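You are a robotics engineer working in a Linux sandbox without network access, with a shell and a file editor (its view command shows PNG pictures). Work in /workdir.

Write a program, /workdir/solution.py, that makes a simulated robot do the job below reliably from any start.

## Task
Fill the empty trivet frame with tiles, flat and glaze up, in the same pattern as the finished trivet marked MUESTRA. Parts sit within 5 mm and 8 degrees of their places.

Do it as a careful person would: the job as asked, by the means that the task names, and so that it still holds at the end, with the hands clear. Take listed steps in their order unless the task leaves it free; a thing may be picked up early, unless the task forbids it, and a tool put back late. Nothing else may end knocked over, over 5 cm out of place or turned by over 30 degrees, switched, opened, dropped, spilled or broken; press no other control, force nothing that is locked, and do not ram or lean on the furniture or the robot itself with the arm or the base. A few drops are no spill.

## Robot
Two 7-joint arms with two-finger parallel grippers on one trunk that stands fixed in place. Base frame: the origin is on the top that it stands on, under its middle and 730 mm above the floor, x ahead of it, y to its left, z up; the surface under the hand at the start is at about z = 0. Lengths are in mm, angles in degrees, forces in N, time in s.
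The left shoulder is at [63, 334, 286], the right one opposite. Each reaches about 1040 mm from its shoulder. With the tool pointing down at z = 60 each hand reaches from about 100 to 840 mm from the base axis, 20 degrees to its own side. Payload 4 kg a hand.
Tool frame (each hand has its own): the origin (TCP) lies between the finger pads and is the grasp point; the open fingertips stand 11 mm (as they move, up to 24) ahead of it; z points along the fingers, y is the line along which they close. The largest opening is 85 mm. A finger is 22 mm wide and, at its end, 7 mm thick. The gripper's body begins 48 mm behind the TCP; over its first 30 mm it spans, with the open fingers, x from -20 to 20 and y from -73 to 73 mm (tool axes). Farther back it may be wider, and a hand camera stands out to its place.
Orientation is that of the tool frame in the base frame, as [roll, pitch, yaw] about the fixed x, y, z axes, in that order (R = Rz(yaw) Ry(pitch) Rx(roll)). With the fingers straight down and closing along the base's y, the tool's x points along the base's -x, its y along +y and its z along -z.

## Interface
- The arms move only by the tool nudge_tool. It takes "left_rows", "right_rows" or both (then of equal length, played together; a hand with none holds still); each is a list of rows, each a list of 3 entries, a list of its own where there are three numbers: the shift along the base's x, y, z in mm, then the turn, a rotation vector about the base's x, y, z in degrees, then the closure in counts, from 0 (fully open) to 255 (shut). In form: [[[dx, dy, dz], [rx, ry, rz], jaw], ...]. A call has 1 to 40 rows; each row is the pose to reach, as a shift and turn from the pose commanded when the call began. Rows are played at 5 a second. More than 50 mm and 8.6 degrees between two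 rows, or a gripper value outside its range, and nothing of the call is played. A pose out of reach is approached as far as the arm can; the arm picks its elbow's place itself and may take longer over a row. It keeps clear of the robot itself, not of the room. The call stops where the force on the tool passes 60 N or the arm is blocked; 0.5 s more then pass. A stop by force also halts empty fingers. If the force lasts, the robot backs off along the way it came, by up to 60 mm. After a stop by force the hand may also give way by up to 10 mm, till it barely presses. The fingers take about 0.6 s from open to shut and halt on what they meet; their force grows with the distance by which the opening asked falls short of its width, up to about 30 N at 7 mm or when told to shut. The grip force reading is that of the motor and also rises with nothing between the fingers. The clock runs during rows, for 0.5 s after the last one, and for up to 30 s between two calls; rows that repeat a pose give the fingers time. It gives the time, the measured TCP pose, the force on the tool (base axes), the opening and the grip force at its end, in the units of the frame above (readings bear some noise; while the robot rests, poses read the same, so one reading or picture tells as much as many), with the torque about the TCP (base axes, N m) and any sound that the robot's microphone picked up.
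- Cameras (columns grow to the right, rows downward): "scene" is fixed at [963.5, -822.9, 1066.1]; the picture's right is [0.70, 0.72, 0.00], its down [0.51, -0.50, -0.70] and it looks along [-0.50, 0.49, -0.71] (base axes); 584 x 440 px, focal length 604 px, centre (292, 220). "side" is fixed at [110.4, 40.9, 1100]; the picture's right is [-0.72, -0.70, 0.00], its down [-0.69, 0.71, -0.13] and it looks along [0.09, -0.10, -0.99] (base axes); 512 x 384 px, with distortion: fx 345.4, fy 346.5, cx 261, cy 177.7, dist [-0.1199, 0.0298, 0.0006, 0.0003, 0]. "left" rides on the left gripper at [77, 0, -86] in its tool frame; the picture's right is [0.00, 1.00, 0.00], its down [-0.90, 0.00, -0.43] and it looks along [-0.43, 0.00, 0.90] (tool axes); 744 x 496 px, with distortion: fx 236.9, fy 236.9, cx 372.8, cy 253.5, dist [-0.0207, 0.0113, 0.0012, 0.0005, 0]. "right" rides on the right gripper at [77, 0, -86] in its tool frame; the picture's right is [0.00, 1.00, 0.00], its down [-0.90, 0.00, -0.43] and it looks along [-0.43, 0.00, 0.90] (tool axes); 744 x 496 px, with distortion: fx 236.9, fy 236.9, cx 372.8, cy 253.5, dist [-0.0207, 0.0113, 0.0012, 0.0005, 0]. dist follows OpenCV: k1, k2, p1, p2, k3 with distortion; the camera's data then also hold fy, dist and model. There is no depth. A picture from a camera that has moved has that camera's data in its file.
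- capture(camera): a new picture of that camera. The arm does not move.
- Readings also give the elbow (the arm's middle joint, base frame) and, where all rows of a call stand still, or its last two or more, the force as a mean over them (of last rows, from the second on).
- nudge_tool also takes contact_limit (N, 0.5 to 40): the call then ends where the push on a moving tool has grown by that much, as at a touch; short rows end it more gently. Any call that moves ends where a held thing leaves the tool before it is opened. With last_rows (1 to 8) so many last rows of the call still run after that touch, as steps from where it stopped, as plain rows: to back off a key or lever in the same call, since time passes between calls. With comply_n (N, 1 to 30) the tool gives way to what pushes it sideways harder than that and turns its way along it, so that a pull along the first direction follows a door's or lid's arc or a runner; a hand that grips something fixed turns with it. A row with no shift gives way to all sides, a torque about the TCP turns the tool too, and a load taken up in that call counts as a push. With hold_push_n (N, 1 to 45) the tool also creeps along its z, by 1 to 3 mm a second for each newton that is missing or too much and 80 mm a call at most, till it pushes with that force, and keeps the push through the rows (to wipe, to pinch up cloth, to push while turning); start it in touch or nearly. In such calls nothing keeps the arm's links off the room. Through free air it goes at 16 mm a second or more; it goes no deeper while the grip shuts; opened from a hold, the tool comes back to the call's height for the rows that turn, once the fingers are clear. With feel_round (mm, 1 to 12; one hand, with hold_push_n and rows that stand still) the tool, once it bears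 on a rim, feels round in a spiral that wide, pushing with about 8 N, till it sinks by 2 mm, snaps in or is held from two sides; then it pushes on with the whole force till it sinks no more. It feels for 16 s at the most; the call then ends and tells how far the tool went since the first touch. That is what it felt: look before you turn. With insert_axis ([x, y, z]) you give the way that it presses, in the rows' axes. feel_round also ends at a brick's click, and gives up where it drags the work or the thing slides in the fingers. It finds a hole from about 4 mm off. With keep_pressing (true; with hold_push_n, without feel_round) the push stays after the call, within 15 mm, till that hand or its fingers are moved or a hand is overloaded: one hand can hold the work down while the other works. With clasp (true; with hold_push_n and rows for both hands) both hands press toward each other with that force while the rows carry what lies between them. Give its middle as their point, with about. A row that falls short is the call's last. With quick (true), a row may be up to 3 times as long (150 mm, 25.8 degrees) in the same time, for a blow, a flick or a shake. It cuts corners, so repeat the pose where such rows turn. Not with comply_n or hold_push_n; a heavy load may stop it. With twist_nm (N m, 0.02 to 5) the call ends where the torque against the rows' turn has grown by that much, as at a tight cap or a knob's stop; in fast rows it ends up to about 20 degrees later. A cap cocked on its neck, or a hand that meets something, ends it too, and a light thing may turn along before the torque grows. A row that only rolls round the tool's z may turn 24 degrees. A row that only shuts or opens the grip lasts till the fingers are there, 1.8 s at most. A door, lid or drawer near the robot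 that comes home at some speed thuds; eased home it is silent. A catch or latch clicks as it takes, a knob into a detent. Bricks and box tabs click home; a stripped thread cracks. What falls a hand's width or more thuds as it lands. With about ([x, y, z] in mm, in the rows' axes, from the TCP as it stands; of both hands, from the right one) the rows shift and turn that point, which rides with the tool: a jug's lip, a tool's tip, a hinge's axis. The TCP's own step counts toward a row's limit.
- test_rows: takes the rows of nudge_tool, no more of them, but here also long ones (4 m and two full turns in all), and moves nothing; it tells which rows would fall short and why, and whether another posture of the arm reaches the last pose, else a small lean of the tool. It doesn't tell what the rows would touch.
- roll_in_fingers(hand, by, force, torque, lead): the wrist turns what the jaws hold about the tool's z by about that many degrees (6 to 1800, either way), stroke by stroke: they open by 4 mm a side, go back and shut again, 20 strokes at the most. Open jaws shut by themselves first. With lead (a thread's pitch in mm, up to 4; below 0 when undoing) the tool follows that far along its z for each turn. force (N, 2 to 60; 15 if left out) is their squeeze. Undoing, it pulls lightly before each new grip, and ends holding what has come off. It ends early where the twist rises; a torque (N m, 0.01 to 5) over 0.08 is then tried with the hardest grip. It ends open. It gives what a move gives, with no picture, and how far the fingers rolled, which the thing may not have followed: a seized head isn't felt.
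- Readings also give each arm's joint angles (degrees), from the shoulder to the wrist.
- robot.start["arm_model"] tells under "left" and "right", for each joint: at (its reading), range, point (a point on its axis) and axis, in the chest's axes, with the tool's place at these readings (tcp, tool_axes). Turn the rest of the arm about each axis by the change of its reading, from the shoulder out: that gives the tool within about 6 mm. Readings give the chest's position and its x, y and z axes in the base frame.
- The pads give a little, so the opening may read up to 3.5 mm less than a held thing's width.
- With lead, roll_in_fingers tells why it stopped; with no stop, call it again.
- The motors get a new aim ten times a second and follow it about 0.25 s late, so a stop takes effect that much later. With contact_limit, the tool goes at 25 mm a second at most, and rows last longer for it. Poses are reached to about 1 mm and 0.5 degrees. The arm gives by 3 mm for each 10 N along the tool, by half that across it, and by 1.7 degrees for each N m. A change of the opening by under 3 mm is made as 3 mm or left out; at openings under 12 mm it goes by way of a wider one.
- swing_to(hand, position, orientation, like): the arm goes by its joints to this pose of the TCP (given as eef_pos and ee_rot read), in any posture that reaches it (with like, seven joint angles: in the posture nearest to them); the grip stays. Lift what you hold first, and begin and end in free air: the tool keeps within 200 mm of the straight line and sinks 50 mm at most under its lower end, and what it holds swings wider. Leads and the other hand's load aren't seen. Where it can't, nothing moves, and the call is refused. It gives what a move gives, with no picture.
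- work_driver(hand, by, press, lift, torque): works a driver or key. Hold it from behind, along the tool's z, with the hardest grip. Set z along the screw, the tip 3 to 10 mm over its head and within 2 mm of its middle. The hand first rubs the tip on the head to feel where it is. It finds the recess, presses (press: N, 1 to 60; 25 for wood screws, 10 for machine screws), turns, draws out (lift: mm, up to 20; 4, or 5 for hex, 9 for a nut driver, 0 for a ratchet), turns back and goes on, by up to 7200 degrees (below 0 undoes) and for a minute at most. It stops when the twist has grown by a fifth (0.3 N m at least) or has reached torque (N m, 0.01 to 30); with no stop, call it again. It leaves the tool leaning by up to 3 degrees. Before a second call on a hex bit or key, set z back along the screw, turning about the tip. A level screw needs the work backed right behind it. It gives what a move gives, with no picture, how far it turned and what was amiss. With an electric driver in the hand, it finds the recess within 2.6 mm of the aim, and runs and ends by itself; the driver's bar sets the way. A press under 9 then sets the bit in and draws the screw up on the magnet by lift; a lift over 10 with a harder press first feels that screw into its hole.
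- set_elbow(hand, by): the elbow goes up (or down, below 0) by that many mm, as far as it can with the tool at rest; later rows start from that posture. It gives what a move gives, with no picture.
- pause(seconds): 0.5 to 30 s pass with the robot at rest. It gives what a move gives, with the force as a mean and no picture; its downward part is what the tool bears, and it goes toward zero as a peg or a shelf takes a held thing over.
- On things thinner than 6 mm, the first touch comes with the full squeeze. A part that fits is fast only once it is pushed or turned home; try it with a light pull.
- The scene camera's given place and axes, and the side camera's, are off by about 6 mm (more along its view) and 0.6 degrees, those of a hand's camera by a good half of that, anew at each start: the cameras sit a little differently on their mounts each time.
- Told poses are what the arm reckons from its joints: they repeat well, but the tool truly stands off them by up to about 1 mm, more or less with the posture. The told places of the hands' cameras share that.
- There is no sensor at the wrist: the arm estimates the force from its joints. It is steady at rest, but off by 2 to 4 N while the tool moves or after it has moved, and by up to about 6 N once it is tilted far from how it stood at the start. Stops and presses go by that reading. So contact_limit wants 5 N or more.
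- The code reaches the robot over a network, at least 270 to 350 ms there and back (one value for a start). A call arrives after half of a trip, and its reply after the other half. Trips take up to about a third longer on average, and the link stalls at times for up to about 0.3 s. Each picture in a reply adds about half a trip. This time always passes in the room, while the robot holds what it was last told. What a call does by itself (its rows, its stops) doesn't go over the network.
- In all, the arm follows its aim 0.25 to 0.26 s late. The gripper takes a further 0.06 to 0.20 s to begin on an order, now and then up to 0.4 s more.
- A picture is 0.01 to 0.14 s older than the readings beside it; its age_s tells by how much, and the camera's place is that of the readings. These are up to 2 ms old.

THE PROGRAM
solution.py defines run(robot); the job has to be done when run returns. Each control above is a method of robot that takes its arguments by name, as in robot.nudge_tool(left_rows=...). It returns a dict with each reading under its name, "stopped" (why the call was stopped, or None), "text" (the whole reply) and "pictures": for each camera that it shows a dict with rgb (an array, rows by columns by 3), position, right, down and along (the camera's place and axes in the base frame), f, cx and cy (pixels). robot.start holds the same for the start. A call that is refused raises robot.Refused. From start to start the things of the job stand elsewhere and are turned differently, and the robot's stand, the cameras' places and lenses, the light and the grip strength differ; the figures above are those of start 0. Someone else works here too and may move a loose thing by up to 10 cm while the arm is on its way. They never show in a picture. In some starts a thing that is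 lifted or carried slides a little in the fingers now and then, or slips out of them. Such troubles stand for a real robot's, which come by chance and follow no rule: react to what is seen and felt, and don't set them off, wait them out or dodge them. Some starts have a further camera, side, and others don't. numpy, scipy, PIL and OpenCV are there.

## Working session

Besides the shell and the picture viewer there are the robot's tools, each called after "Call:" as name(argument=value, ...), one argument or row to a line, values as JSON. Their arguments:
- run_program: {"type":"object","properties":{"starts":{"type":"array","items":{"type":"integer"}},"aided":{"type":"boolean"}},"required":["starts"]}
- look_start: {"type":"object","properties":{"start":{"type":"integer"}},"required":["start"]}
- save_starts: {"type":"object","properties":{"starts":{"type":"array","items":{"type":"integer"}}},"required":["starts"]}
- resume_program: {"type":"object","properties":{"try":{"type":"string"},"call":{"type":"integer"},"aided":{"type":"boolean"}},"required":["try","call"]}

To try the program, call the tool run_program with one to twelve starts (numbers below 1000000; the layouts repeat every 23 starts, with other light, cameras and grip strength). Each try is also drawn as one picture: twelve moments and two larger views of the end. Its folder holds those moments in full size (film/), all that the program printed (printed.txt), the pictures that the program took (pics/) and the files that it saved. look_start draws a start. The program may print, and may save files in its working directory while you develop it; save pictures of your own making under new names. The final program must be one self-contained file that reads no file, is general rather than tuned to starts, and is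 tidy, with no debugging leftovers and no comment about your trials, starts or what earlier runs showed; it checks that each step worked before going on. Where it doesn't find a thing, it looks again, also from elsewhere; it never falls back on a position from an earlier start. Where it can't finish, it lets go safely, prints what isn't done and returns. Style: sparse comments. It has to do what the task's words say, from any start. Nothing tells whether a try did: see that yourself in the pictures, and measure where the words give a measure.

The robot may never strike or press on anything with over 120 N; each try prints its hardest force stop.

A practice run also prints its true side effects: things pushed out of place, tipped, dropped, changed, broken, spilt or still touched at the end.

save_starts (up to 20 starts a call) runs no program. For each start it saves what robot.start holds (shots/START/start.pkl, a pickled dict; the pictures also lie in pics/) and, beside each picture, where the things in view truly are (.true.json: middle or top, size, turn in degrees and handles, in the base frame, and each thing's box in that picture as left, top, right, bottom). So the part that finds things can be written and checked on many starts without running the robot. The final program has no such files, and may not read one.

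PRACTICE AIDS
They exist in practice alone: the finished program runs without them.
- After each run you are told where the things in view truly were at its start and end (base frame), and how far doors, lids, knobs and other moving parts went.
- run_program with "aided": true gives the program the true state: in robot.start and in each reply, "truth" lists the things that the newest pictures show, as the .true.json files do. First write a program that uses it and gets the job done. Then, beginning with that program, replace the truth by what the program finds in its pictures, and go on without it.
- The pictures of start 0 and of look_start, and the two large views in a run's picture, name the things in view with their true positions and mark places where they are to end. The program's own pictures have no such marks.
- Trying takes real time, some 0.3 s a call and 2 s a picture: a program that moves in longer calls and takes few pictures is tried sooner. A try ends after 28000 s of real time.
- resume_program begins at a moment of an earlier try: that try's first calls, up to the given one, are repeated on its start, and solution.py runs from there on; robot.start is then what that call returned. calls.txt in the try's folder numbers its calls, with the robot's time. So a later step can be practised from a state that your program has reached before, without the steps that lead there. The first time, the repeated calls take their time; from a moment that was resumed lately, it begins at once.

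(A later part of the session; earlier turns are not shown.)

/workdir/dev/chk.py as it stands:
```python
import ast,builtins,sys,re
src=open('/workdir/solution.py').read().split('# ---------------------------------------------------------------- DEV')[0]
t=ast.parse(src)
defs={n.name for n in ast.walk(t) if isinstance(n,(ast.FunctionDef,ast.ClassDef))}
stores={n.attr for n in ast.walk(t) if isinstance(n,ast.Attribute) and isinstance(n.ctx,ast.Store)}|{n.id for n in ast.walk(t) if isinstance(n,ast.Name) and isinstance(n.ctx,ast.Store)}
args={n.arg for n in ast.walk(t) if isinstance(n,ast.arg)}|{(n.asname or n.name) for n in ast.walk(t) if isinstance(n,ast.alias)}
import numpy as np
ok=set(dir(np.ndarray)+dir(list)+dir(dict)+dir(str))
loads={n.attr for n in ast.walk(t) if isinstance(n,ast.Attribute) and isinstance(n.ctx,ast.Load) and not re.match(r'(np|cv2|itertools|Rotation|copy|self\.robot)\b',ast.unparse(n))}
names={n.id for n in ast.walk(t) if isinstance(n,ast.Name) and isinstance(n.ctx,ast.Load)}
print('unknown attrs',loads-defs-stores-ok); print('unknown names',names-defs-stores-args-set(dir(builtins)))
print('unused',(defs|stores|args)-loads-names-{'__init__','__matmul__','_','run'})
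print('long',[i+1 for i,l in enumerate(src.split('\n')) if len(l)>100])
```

Call:
run_program(
  starts=[13,9,11,12,16,20,21,22],
)

```text
start 13: the program ran to its end; ended at 1006 s after 551 calls; force stops 0; side effects: none; picture: runs/024_start13/film.png
truly, at the start (base frame, mm): empty trivet frame middle [225.0, -132.0, 9.0], turned -1.0 degrees; green diamond tile middle [166.0, 46.0, 13.0], turned 3.0 degrees; yellow diamond tile middle [380.0, -335.0, 15.0], turned -101.0 degrees; green diamond tile middle [365.0, -423.0, 15.0], turned 16.0 degrees; yellow diamond tile middle [336.0, 181.0, 15.0], turned -119.0 degrees; green diamond tile middle [425.0, 230.0, 15.0], turned -176.0 degrees; yellow diamond tile middle [222.0, -539.0, 13.0], turned -91.0 degrees; green diamond tile middle [326.0, -513.0, 15.0], turned -51.0 degrees; yellow diamond tile middle [333.0, 67.0, 15.0], turned -122.0 degrees; blue square tile middle [254.0, 136.0, 15.0], turned -164.0 degrees; blue square tile middle [441.0, 153.0, 15.0], turned 141.0 degrees; blue square tile middle [260.0, -424.0, 15.0], turned -162.0 degrees; blue square tile middle [444.0, -520.0, 15.0], turned -162.0 degrees; black diamond tile middle [423.0, 47.0, 15.0], turned -97.0 degrees; finished trivet middle [484.0, -138.0, 28.0], turned -80.0 degrees; star tile board middle [315.0, 115.0, 4.0], turned -90.0 degrees
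truly, at the end (base frame, mm): empty trivet frame middle [225.0, -132.0, 9.0], turned -1.0 degrees; green diamond tile middle [185.0, -148.0, 17.0], turned 21.0 degrees; yellow diamond tile middle [187.0, -116.0, 17.0], turned -25.0 degrees; green diamond tile middle [240.0, -172.0, 17.0], turned -69.0 degrees; yellow diamond tile middle [242.0, -96.0, 17.0], turned -114.0 degrees; green diamond tile middle [211.0, -93.0, 17.0], turned -69.0 degrees; yellow diamond tile middle [263.0, -149.0, 17.0], turned -25.0 degrees; green diamond tile middle [264.0, -117.0, 17.0], turned 22.0 degrees; yellow diamond tile middle [209.0, -169.0, 17.0], turned -114.0 degrees; blue square tile middle [170.0, -185.0, 17.0], turned 179.0 degrees; blue square tile middle [281.0, -80.0, 17.0], turned 89.0 degrees; blue square tile middle [173.0, -78.0, 17.0], turned 178.0 degrees; blue square tile middle [278.0, -188.0, 17.0], turned -91.0 degrees; cut tile board middle [324.0, -420.0, 4.0], turned -103.0 degrees; orange t-shirt middle [427.0, 408.0, 37.0], its own corners (two of the hem, then the upper outer ends) [[359.0, 406.0, 8.0], [415.0, 410.0, 8.0], [459.0, 313.0, 7.0], [372.0, 485.0, 7.0]], the middle of its top edge [530.0, 397.0, 8.0], 21% lying open; black diamond tile middle [305.0, -345.0, 15.0], turned -110.0 degrees
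Trying again: the tile slipped out of the fingers
Trying again: the fingers did not close on the tile's flanks
Trying again: the tile slipped out of the fingers
Done: all tiles lie flat in the sample's pattern.
t [1005.5, 551] cpu 50 worst [2.4 0.8]

start 9: the program ran to its end; ended at 747 s after 440 calls; force stops 0; side effects: none; picture: runs/024_start9/film.png
truly, at the start (base frame, mm): empty trivet frame middle [276.0, -252.0, 9.0], turned -84.0 degrees; green diamond tile middle [195.0, -81.0, 15.0], turned -113.0 degrees; yellow diamond tile middle [423.0, -401.0, 15.0], turned -175.0 degrees; green diamond tile middle [439.0, -499.0, 15.0], turned -177.0 degrees; yellow diamond tile middle [375.0, 89.0, 15.0], turned -1.0 degrees; green diamond tile middle [294.0, 113.0, 15.0], turned 68.0 degrees; yellow diamond tile middle [59.0, -528.0, 7.0], turned -44.0 degrees; green diamond tile middle [316.0, -597.0, 15.0], turned 99.0 degrees; yellow diamond tile middle [279.0, -53.0, 15.0], turned -97.0 degrees; blue square tile middle [217.0, 85.0, 15.0], turned 111.0 degrees; blue square tile middle [463.0, 49.0, 13.0], turned 172.0 degrees; blue square tile middle [220.0, -634.0, 15.0], turned 62.0 degrees; blue square tile middle [455.0, -641.0, 13.0], turned 90.0 degrees; black diamond tile middle [423.0, -53.0, 15.0], turned -97.0 degrees; cut tile board middle [315.0, -505.0, 4.0], turned -90.0 degrees; black diamond tile middle [279.0, -437.0, 15.0], turned -96.0 degrees
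truly, at the end (base frame, mm): empty trivet frame middle [276.0, -252.0, 9.0], turned -84.0 degrees; green diamond tile middle [256.0, -216.0, 17.0], turned -62.0 degrees; yellow diamond tile middle [316.0, -265.0, 17.0], turned 163.0 degrees; green diamond tile middle [313.0, -232.0, 17.0], turned -151.0 degrees; yellow diamond tile middle [237.0, -241.0, 17.0], turned -16.0 degrees; green diamond tile middle [238.0, -272.0, 17.0], turned 29.0 degrees; yellow diamond tile middle [289.0, -214.0, 17.0], turned 73.0 degrees; green diamond tile middle [296.0, -290.0, 17.0], turned 119.0 degrees; yellow diamond tile middle [265.0, -291.0, 17.0], turned -107.0 degrees; blue square tile middle [217.0, -204.0, 17.0], turned 96.0 degrees; blue square tile middle [324.0, -193.0, 17.0], turned -174.0 degrees; blue square tile middle [335.0, -300.0, 17.0], turned 96.0 degrees; blue square tile middle [228.0, -312.0, 17.0], turned -174.0 degrees; cut tile board middle [315.0, -505.0, 4.0], turned -90.0 degrees; black diamond tile middle [279.0, -437.0, 15.0], turned -96.0 degrees; orange t-shirt middle [427.0, 308.0, 37.0], its own corners (two of the hem, then the upper outer ends) [[359.0, 306.0, 8.0], [415.0, 310.0, 8.0], [459.0, 213.0, 7.0], [372.0, 385.0, 7.0]], the middle of its top edge [530.0, 297.0, 8.0], 21% lying open
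Trying again: the tile slipped out of the fingers
Trying again: the tile slipped out of the fingers
Trying again: the tile slipped out of the fingers
Done: all tiles lie flat in the sample's pattern.
t [746.7, 440] cpu 31 worst [2.5 0.7]

start 11: the program ran to its end; ended at 590 s after 333 calls; force stops 0; side effects: none; picture: runs/024_start11/film.png
truly, at the start (base frame, mm): empty trivet frame middle [286.0, -226.0, 9.0], turned -90.0 degrees; green diamond tile middle [209.0, -35.0, 15.0], turned -123.0 degrees; yellow diamond tile middle [409.0, -462.0, 15.0], turned -135.0 degrees; green diamond tile middle [301.0, -528.0, 15.0], turned -140.0 degrees; yellow diamond tile middle [343.0, -49.0, 15.0], turned -75.0 degrees; green diamond tile middle [308.0, 75.0, 15.0], turned -102.0 degrees; yellow diamond tile middle [229.0, -448.0, 15.0], turned -99.0 degrees; green diamond tile middle [447.0, -635.0, 15.0], turned 136.0 degrees; yellow diamond tile middle [279.0, -53.0, 15.0], turned -97.0 degrees; blue square tile middle [244.0, 109.0, 15.0], turned 168.0 degrees; blue square tile middle [382.0, 35.0, 15.0], turned 23.0 degrees; blue square tile middle [121.0, -536.0, 7.0], turned 86.0 degrees; blue square tile middle [408.0, -559.0, 15.0], turned -95.0 degrees; black diamond tile middle [423.0, -53.0, 15.0], turned -97.0 degrees; cut tile board middle [323.0, -499.0, 4.0], turned -97.0 degrees; finished trivet middle [507.0, -222.0, 28.0], turned -90.0 degrees
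truly, at the end (base frame, mm): empty trivet frame middle [286.0, -226.0, 9.0], turned -90.0 degrees; green diamond tile middle [325.0, -210.0, 17.0], turned -157.0 degrees; yellow diamond tile middle [323.0, -243.0, 17.0], turned 157.0 degrees; green diamond tile middle [302.0, -266.0, 17.0], turned -68.0 degrees; yellow diamond tile middle [270.0, -263.0, 17.0], turned -114.0 degrees; green diamond tile middle [246.0, -242.0, 17.0], turned -158.0 degrees; yellow diamond tile middle [250.0, -209.0, 17.0], turned -23.0 degrees; green diamond tile middle [271.0, -187.0, 17.0], turned 112.0 degrees; yellow diamond tile middle [303.0, -189.0, 17.0], turned -112.0 degrees; blue square tile middle [231.0, -280.0, 17.0], turned 180.0 degrees; blue square tile middle [232.0, -172.0, 17.0], turned 0.0 degrees; blue square tile middle [340.0, -173.0, 17.0], turned 180.0 degrees; blue square tile middle [340.0, -280.0, 17.0], turned -90.0 degrees; cut tile board middle [323.0, -499.0, 4.0], turned -97.0 degrees; black diamond tile middle [294.0, -427.0, 15.0], turned -103.0 degrees; orange t-shirt middle [427.0, 308.0, 37.0], its own corners (two of the hem, then the upper outer ends) [[359.0, 306.0, 8.0], [415.0, 310.0, 8.0], [459.0, 213.0, 7.0], [372.0, 385.0, 7.0]], the middle of its top edge [530.0, 297.0, 8.0], 21% lying open
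Done: all tiles lie flat in the sample's pattern.
t [589.6, 333] cpu 24 worst [2.5 1. ]

start 12: the program ran to its end; ended at 637 s after 376 calls; force stops 0; side effects: none; picture: runs/024_start12/film.png
truly, at the start (base frame, mm): empty trivet frame middle [280.0, -195.0, 9.0], turned -90.0 degrees; green diamond tile middle [186.0, -33.0, 15.0], turned 9.0 degrees; yellow diamond tile middle [376.0, -405.0, 15.0], turned -56.0 degrees; green diamond tile middle [462.0, -412.0, 15.0], turned 121.0 degrees; yellow diamond tile middle [351.0, -3.0, 15.0], turned -95.0 degrees; green diamond tile middle [316.0, 153.0, 15.0], turned -64.0 degrees; yellow diamond tile middle [235.0, -406.0, 15.0], turned 87.0 degrees; green diamond tile middle [269.0, -579.0, 15.0], turned -24.0 degrees; yellow diamond tile middle [287.0, -40.0, 15.0], turned 95.0 degrees; blue square tile middle [235.0, 86.0, 15.0], turned -41.0 degrees; blue square tile middle [397.0, 173.0, 15.0], turned -60.0 degrees; blue square tile middle [170.0, -558.0, 14.0], turned 53.0 degrees; blue square tile middle [451.0, -507.0, 15.0], turned -90.0 degrees; finished trivet middle [508.0, -197.0, 28.0], turned -102.0 degrees; black diamond tile middle [423.0, -3.0, 15.0], turned -97.0 degrees; cut tile board middle [323.0, -467.0, 4.0], turned -95.0 degrees
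truly, at the end (base frame, mm): empty trivet frame middle [280.0, -195.0, 9.0], turned -90.0 degrees; green diamond tile middle [320.0, -179.0, 17.0], turned 23.0 degrees; yellow diamond tile middle [317.0, -212.0, 17.0], turned -22.0 degrees; green diamond tile middle [296.0, -234.0, 17.0], turned 113.0 degrees; yellow diamond tile middle [242.0, -180.0, 17.0], turned -22.0 degrees; green diamond tile middle [264.0, -156.0, 17.0], turned -67.0 degrees; yellow diamond tile middle [296.0, -157.0, 17.0], turned 68.0 degrees; green diamond tile middle [241.0, -211.0, 17.0], turned 23.0 degrees; yellow diamond tile middle [264.0, -232.0, 17.0], turned 67.0 degrees; blue square tile middle [226.0, -249.0, 17.0], turned -90.0 degrees; blue square tile middle [334.0, -141.0, 17.0], turned -90.0 degrees; blue square tile middle [226.0, -141.0, 17.0], turned 179.0 degrees; blue square tile middle [334.0, -249.0, 17.0], turned -89.0 degrees; cut tile board middle [323.0, -467.0, 4.0], turned -95.0 degrees; black diamond tile middle [292.0, -397.0, 15.0], turned -101.0 degrees; orange t-shirt middle [427.0, 358.0, 37.0], its own corners (two of the hem, then the upper outer ends) [[359.0, 356.0, 8.0], [415.0, 360.0, 8.0], [459.0, 263.0, 7.0], [372.0, 435.0, 7.0]], the middle of its top edge [530.0, 347.0, 8.0], 21% lying open
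Done: all tiles lie flat in the sample's pattern.
t [637.1, 376] cpu 26 worst [2.3 0.6]

start 16: the program ran to its end; ended at 670 s after 389 calls; force stops 0; side effects: none; picture: runs/024_start16/film.png
truly, at the start (base frame, mm): empty trivet frame middle [266.0, -191.0, 9.0], turned 173.0 degrees; green diamond tile middle [164.0, -16.0, 13.0], turned 157.0 degrees; yellow diamond tile middle [462.0, -580.0, 14.0], turned -9.0 degrees; green diamond tile middle [423.0, -399.0, 15.0], turned 150.0 degrees; yellow diamond tile middle [351.0, -3.0, 15.0], turned -95.0 degrees; green diamond tile middle [341.0, 111.0, 15.0], turned 114.0 degrees; yellow diamond tile middle [207.0, -387.0, 15.0], turned -83.0 degrees; green diamond tile middle [301.0, -561.0, 15.0], turned 3.0 degrees; yellow diamond tile middle [279.0, -3.0, 15.0], turned -97.0 degrees; blue square tile middle [237.0, 136.0, 15.0], turned 12.0 degrees; blue square tile middle [452.0, 130.0, 15.0], turned 125.0 degrees; blue square tile middle [161.0, -512.0, 12.0], turned -78.0 degrees; blue square tile middle [422.0, -478.0, 15.0], turned 43.0 degrees; black diamond tile middle [423.0, -3.0, 15.0], turned -97.0 degrees; finished trivet middle [516.0, -194.0, 28.0], turned -104.0 degrees; cut tile board middle [315.0, -455.0, 4.0], turned -90.0 degrees
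truly, at the end (base frame, mm): empty trivet frame middle [266.0, -191.0, 9.0], turned 173.0 degrees; green diamond tile middle [225.0, -202.0, 17.0], turned 16.0 degrees; yellow diamond tile middle [286.0, -156.0, 17.0], turned 60.0 degrees; green diamond tile middle [307.0, -180.0, 17.0], turned -164.0 degrees; yellow diamond tile middle [231.0, -170.0, 17.0], turned -28.0 degrees; green diamond tile middle [277.0, -232.0, 17.0], turned 106.0 degrees; yellow diamond tile middle [301.0, -211.0, 17.0], turned -29.0 degrees; green diamond tile middle [255.0, -150.0, 17.0], turned 106.0 degrees; yellow diamond tile middle [245.0, -225.0, 17.0], turned -120.0 degrees; blue square tile middle [206.0, -238.0, 17.0], turned -7.0 degrees; blue square tile middle [326.0, -144.0, 17.0], turned 83.0 degrees; blue square tile middle [219.0, -131.0, 17.0], turned 83.0 degrees; blue square tile middle [313.0, -251.0, 17.0], turned 83.0 degrees; cut tile board middle [315.0, -455.0, 4.0], turned -90.0 degrees; black diamond tile middle [279.0, -387.0, 15.0], turned -96.0 degrees; orange t-shirt middle [426.0, 358.0, 37.0], its own corners (two of the hem, then the upper outer ends) [[359.0, 356.0, 8.0], [415.0, 360.0, 8.0], [459.0, 263.0, 7.0], [372.0, 435.0, 7.0]], the middle of its top edge [530.0, 347.0, 8.0], 21% lying open
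Done: all tiles lie flat in the sample's pattern.
t [669.5, 389] cpu 26 worst [2.5 1.1]

start 20: the program ran to its end; ended at 677 s after 417 calls; force stops 0; side effects: none; picture: runs/024_start20/film.png
truly, at the start (base frame, mm): empty trivet frame middle [268.0, -12.0, 9.0], turned 87.0 degrees; green diamond tile middle [165.0, 181.0, 12.0], turned -69.0 degrees; yellow diamond tile middle [351.0, -187.0, 15.0], turned -89.0 degrees; green diamond tile middle [346.0, -274.0, 15.0], turned -24.0 degrees; yellow diamond tile middle [351.0, 197.0, 15.0], turned -95.0 degrees; green diamond tile middle [315.0, 315.0, 15.0], turned -88.0 degrees; yellow diamond tile middle [207.0, -166.0, 15.0], turned 113.0 degrees; green diamond tile middle [320.0, -393.0, 13.0], turned -125.0 degrees; yellow diamond tile middle [279.0, 197.0, 15.0], turned -97.0 degrees; blue square tile middle [246.0, 408.0, 13.0], turned -133.0 degrees; blue square tile middle [428.0, 278.0, 15.0], turned -180.0 degrees; blue square tile middle [252.0, -276.0, 15.0], turned -98.0 degrees; blue square tile middle [460.0, -337.0, 14.0], turned 153.0 degrees; finished trivet middle [475.0, 21.0, 28.0], turned -90.0 degrees; black diamond tile middle [423.0, 197.0, 15.0], turned -97.0 degrees; cut tile board middle [315.0, -255.0, 4.0], turned -90.0 degrees
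truly, at the end (base frame, mm): empty trivet frame middle [268.0, -12.0, 9.0], turned 87.0 degrees; green diamond tile middle [309.0, 2.0, 17.0], turned -160.0 degrees; yellow diamond tile middle [250.0, -49.0, 17.0], turned -115.0 degrees; green diamond tile middle [282.0, -52.0, 17.0], turned -71.0 degrees; yellow diamond tile middle [232.0, 7.0, 17.0], turned -25.0 degrees; green diamond tile middle [255.0, 28.0, 17.0], turned -71.0 degrees; yellow diamond tile middle [305.0, -30.0, 17.0], turned 155.0 degrees; green diamond tile middle [229.0, -25.0, 17.0], turned 20.0 degrees; yellow diamond tile middle [286.0, 24.0, 17.0], turned -115.0 degrees; blue square tile middle [218.0, 46.0, 17.0], turned 177.0 degrees; blue square tile middle [326.0, 39.0, 17.0], turned 177.0 degrees; blue square tile middle [211.0, -63.0, 17.0], turned -93.0 degrees; blue square tile middle [319.0, -69.0, 17.0], turned 177.0 degrees; orange t-shirt middle [427.0, 558.0, 37.0], its own corners (two of the hem, then the upper outer ends) [[360.0, 557.0, 8.0], [416.0, 561.0, 8.0], [461.0, 463.0, 7.0], [372.0, 635.0, 7.0]], the middle of its top edge [531.0, 547.0, 8.0], 21% lying open; small wash basket middle [431.0, 548.0, 33.0], turned -90.0 degrees; star tile board middle [315.0, 265.0, 4.0], turned -90.0 degrees
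Done: all tiles lie flat in the sample's pattern.
t [677.0, 417] cpu 29 worst [2.2 0.9]

start 21: the program ran to its end; ended at 710 s after 412 calls; force stops 0; side effects: none; picture: runs/024_start21/film.png
truly, at the start (base frame, mm): empty trivet frame middle [280.0, -237.0, 9.0], turned -92.0 degrees; green diamond tile middle [221.0, -72.0, 15.0], turned 88.0 degrees; yellow diamond tile middle [420.0, -642.0, 13.0], turned -110.0 degrees; green diamond tile middle [390.0, -449.0, 15.0], turned -63.0 degrees; yellow diamond tile middle [351.0, -53.0, 15.0], turned -95.0 degrees; green diamond tile middle [330.0, 100.0, 15.0], turned 162.0 degrees; yellow diamond tile middle [79.0, -561.0, 7.0], turned -123.0 degrees; green diamond tile middle [304.0, -601.0, 15.0], turned 175.0 degrees; yellow diamond tile middle [279.0, -53.0, 15.0], turned -97.0 degrees; blue square tile middle [223.0, 117.0, 15.0], turned -129.0 degrees; blue square tile middle [420.0, 89.0, 15.0], turned -59.0 degrees; blue square tile middle [253.0, -534.0, 15.0], turned -60.0 degrees; blue square tile middle [411.0, -554.0, 15.0], turned -87.0 degrees; black diamond tile middle [423.0, -53.0, 15.0], turned -97.0 degrees; cut tile board middle [318.0, -507.0, 4.0], turned -88.0 degrees; star tile board middle [315.0, 15.0, 4.0], turned -90.0 degrees
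truly, at the end (base frame, mm): empty trivet frame middle [280.0, -237.0, 9.0], turned -92.0 degrees; green diamond tile middle [265.0, -197.0, 17.0], turned 111.0 degrees; yellow diamond tile middle [317.0, -254.0, 17.0], turned -24.0 degrees; green diamond tile middle [320.0, -222.0, 17.0], turned 21.0 degrees; yellow diamond tile middle [242.0, -220.0, 17.0], turned -24.0 degrees; green diamond tile middle [294.0, -276.0, 17.0], turned 111.0 degrees; yellow diamond tile middle [298.0, -200.0, 17.0], turned 66.0 degrees; green diamond tile middle [240.0, -251.0, 17.0], turned -159.0 degrees; yellow diamond tile middle [263.0, -273.0, 17.0], turned -114.0 degrees; blue square tile middle [227.0, -180.0, 17.0], turned 178.0 degrees; blue square tile middle [224.0, -289.0, 17.0], turned -92.0 degrees; blue square tile middle [332.0, -292.0, 17.0], turned -1.0 degrees; blue square tile middle [336.0, -184.0, 17.0], turned -2.0 degrees; cut tile board middle [318.0, -507.0, 4.0], turned -88.0 degrees; black diamond tile middle [280.0, -440.0, 15.0], turned -95.0 degrees; orange t-shirt middle [427.0, 308.0, 37.0], its own corners (two of the hem, then the upper outer ends) [[359.0, 306.0, 8.0], [415.0, 310.0, 8.0], [459.0, 213.0, 7.0], [372.0, 385.0, 7.0]], the middle of its top edge [530.0, 297.0, 8.0], 21% lying open
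Trying again: the tile slipped out of the fingers
Trying again: the tile slipped out of the fingers
Done: all tiles lie flat in the sample's pattern.
t [709.4, 412] cpu 26 worst [2.4 0.9]

start 22: the program ran to its end; ended at 688 s after 399 calls; force stops 0; side effects: none; picture: runs/024_start22/film.png
truly, at the start (base frame, mm): empty trivet frame middle [244.0, -197.0, 9.0], turned 10.0 degrees; green diamond tile middle [303.0, 75.0, 15.0], turned -173.0 degrees; yellow diamond tile middle [337.0, -574.0, 15.0], turned -98.0 degrees; green diamond tile middle [427.0, -582.0, 15.0], turned 35.0 degrees; yellow diamond tile middle [351.0, -8.0, 15.0], turned -96.0 degrees; green diamond tile middle [303.0, 158.0, 15.0], turned -24.0 degrees; yellow diamond tile middle [214.0, -595.0, 13.0], turned 70.0 degrees; green diamond tile middle [443.0, -413.0, 15.0], turned -173.0 degrees; yellow diamond tile middle [285.0, -30.0, 15.0], turned -103.0 degrees; blue square tile middle [225.0, 113.0, 15.0], turned -87.0 degrees; blue square tile middle [212.0, 7.0, 15.0], turned -74.0 degrees; blue square tile middle [195.0, -447.0, 15.0], turned -179.0 degrees; blue square tile middle [462.0, -499.0, 14.0], turned -123.0 degrees; black diamond tile middle [423.0, -9.0, 15.0], turned -98.0 degrees; star tile board middle [316.0, 61.0, 4.0], turned -91.0 degrees; finished trivet middle [489.0, -207.0, 28.0], turned -93.0 degrees
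truly, at the end (base frame, mm): empty trivet frame middle [244.0, -197.0, 9.0], turned 10.0 degrees; green diamond tile middle [279.0, -173.0, 17.0], turned -146.0 degrees; yellow diamond tile middle [283.0, -205.0, 17.0], turned -12.0 degrees; green diamond tile middle [222.0, -162.0, 17.0], turned 124.0 degrees; yellow diamond tile middle [204.0, -187.0, 17.0], turned -11.0 degrees; green diamond tile middle [266.0, -233.0, 17.0], turned -57.0 degrees; yellow diamond tile middle [252.0, -157.0, 17.0], turned 78.0 degrees; green diamond tile middle [209.0, -219.0, 17.0], turned -146.0 degrees; yellow diamond tile middle [235.0, -236.0, 17.0], turned -103.0 degrees; blue square tile middle [200.0, -260.0, 17.0], turned -80.0 degrees; blue square tile middle [181.0, -154.0, 17.0], turned -79.0 degrees; blue square tile middle [287.0, -134.0, 17.0], turned -170.0 degrees; blue square tile middle [307.0, -240.0, 17.0], turned -79.0 degrees; cut tile board middle [315.0, -455.0, 4.0], turned -90.0 degrees; black diamond tile middle [279.0, -387.0, 15.0], turned -96.0 degrees; orange t-shirt middle [427.0, 358.0, 37.0], its own corners (two of the hem, then the upper outer ends) [[359.0, 356.0, 8.0], [415.0, 360.0, 8.0], [459.0, 263.0, 7.0], [372.0, 435.0, 7.0]], the middle of its top edge [530.0, 347.0, 8.0], 21% lying open
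Done: all tiles lie flat in the sample's pattern.
t [687.7, 399] cpu 29 worst [2.2 1.4]
```

```bash
cd /workdir && cat build.sh && wc -l src/* && ./build.sh && python3 dev/chk.py
```

```text
#!/bin/bash
# build.sh [dev [extra files]]
cd /workdir
python3 - "$@" <<'PY'
import sys,glob
parts=[open(f).read().rstrip()+"\n" for f in sorted(glob.glob('src/*.py'))]
if len(sys.argv)>1: parts+=[open(f).read() for f in ['dev/suffix.py']+sys.argv[2:]]
open('solution.py','w').write("\n\n".join(parts))
PY
python3 -m py_compile solution.py && wc -l solution.py
  241 src/1_geometry.py
  377 src/2_vision.py
  358 src/3_world.py
  192 src/4_arm.py
  633 src/5_job.py
 1801 total
1809 solution.py
unknown attrs {'_replace', 'elements', 'support', 'as_matrix'}
unknown names {'setback'}
unused set()
long [395, 474, 571, 587, 589, 878, 1090, 1126, 1255, 1359, 1498, 1529, 1569, 1691]
```

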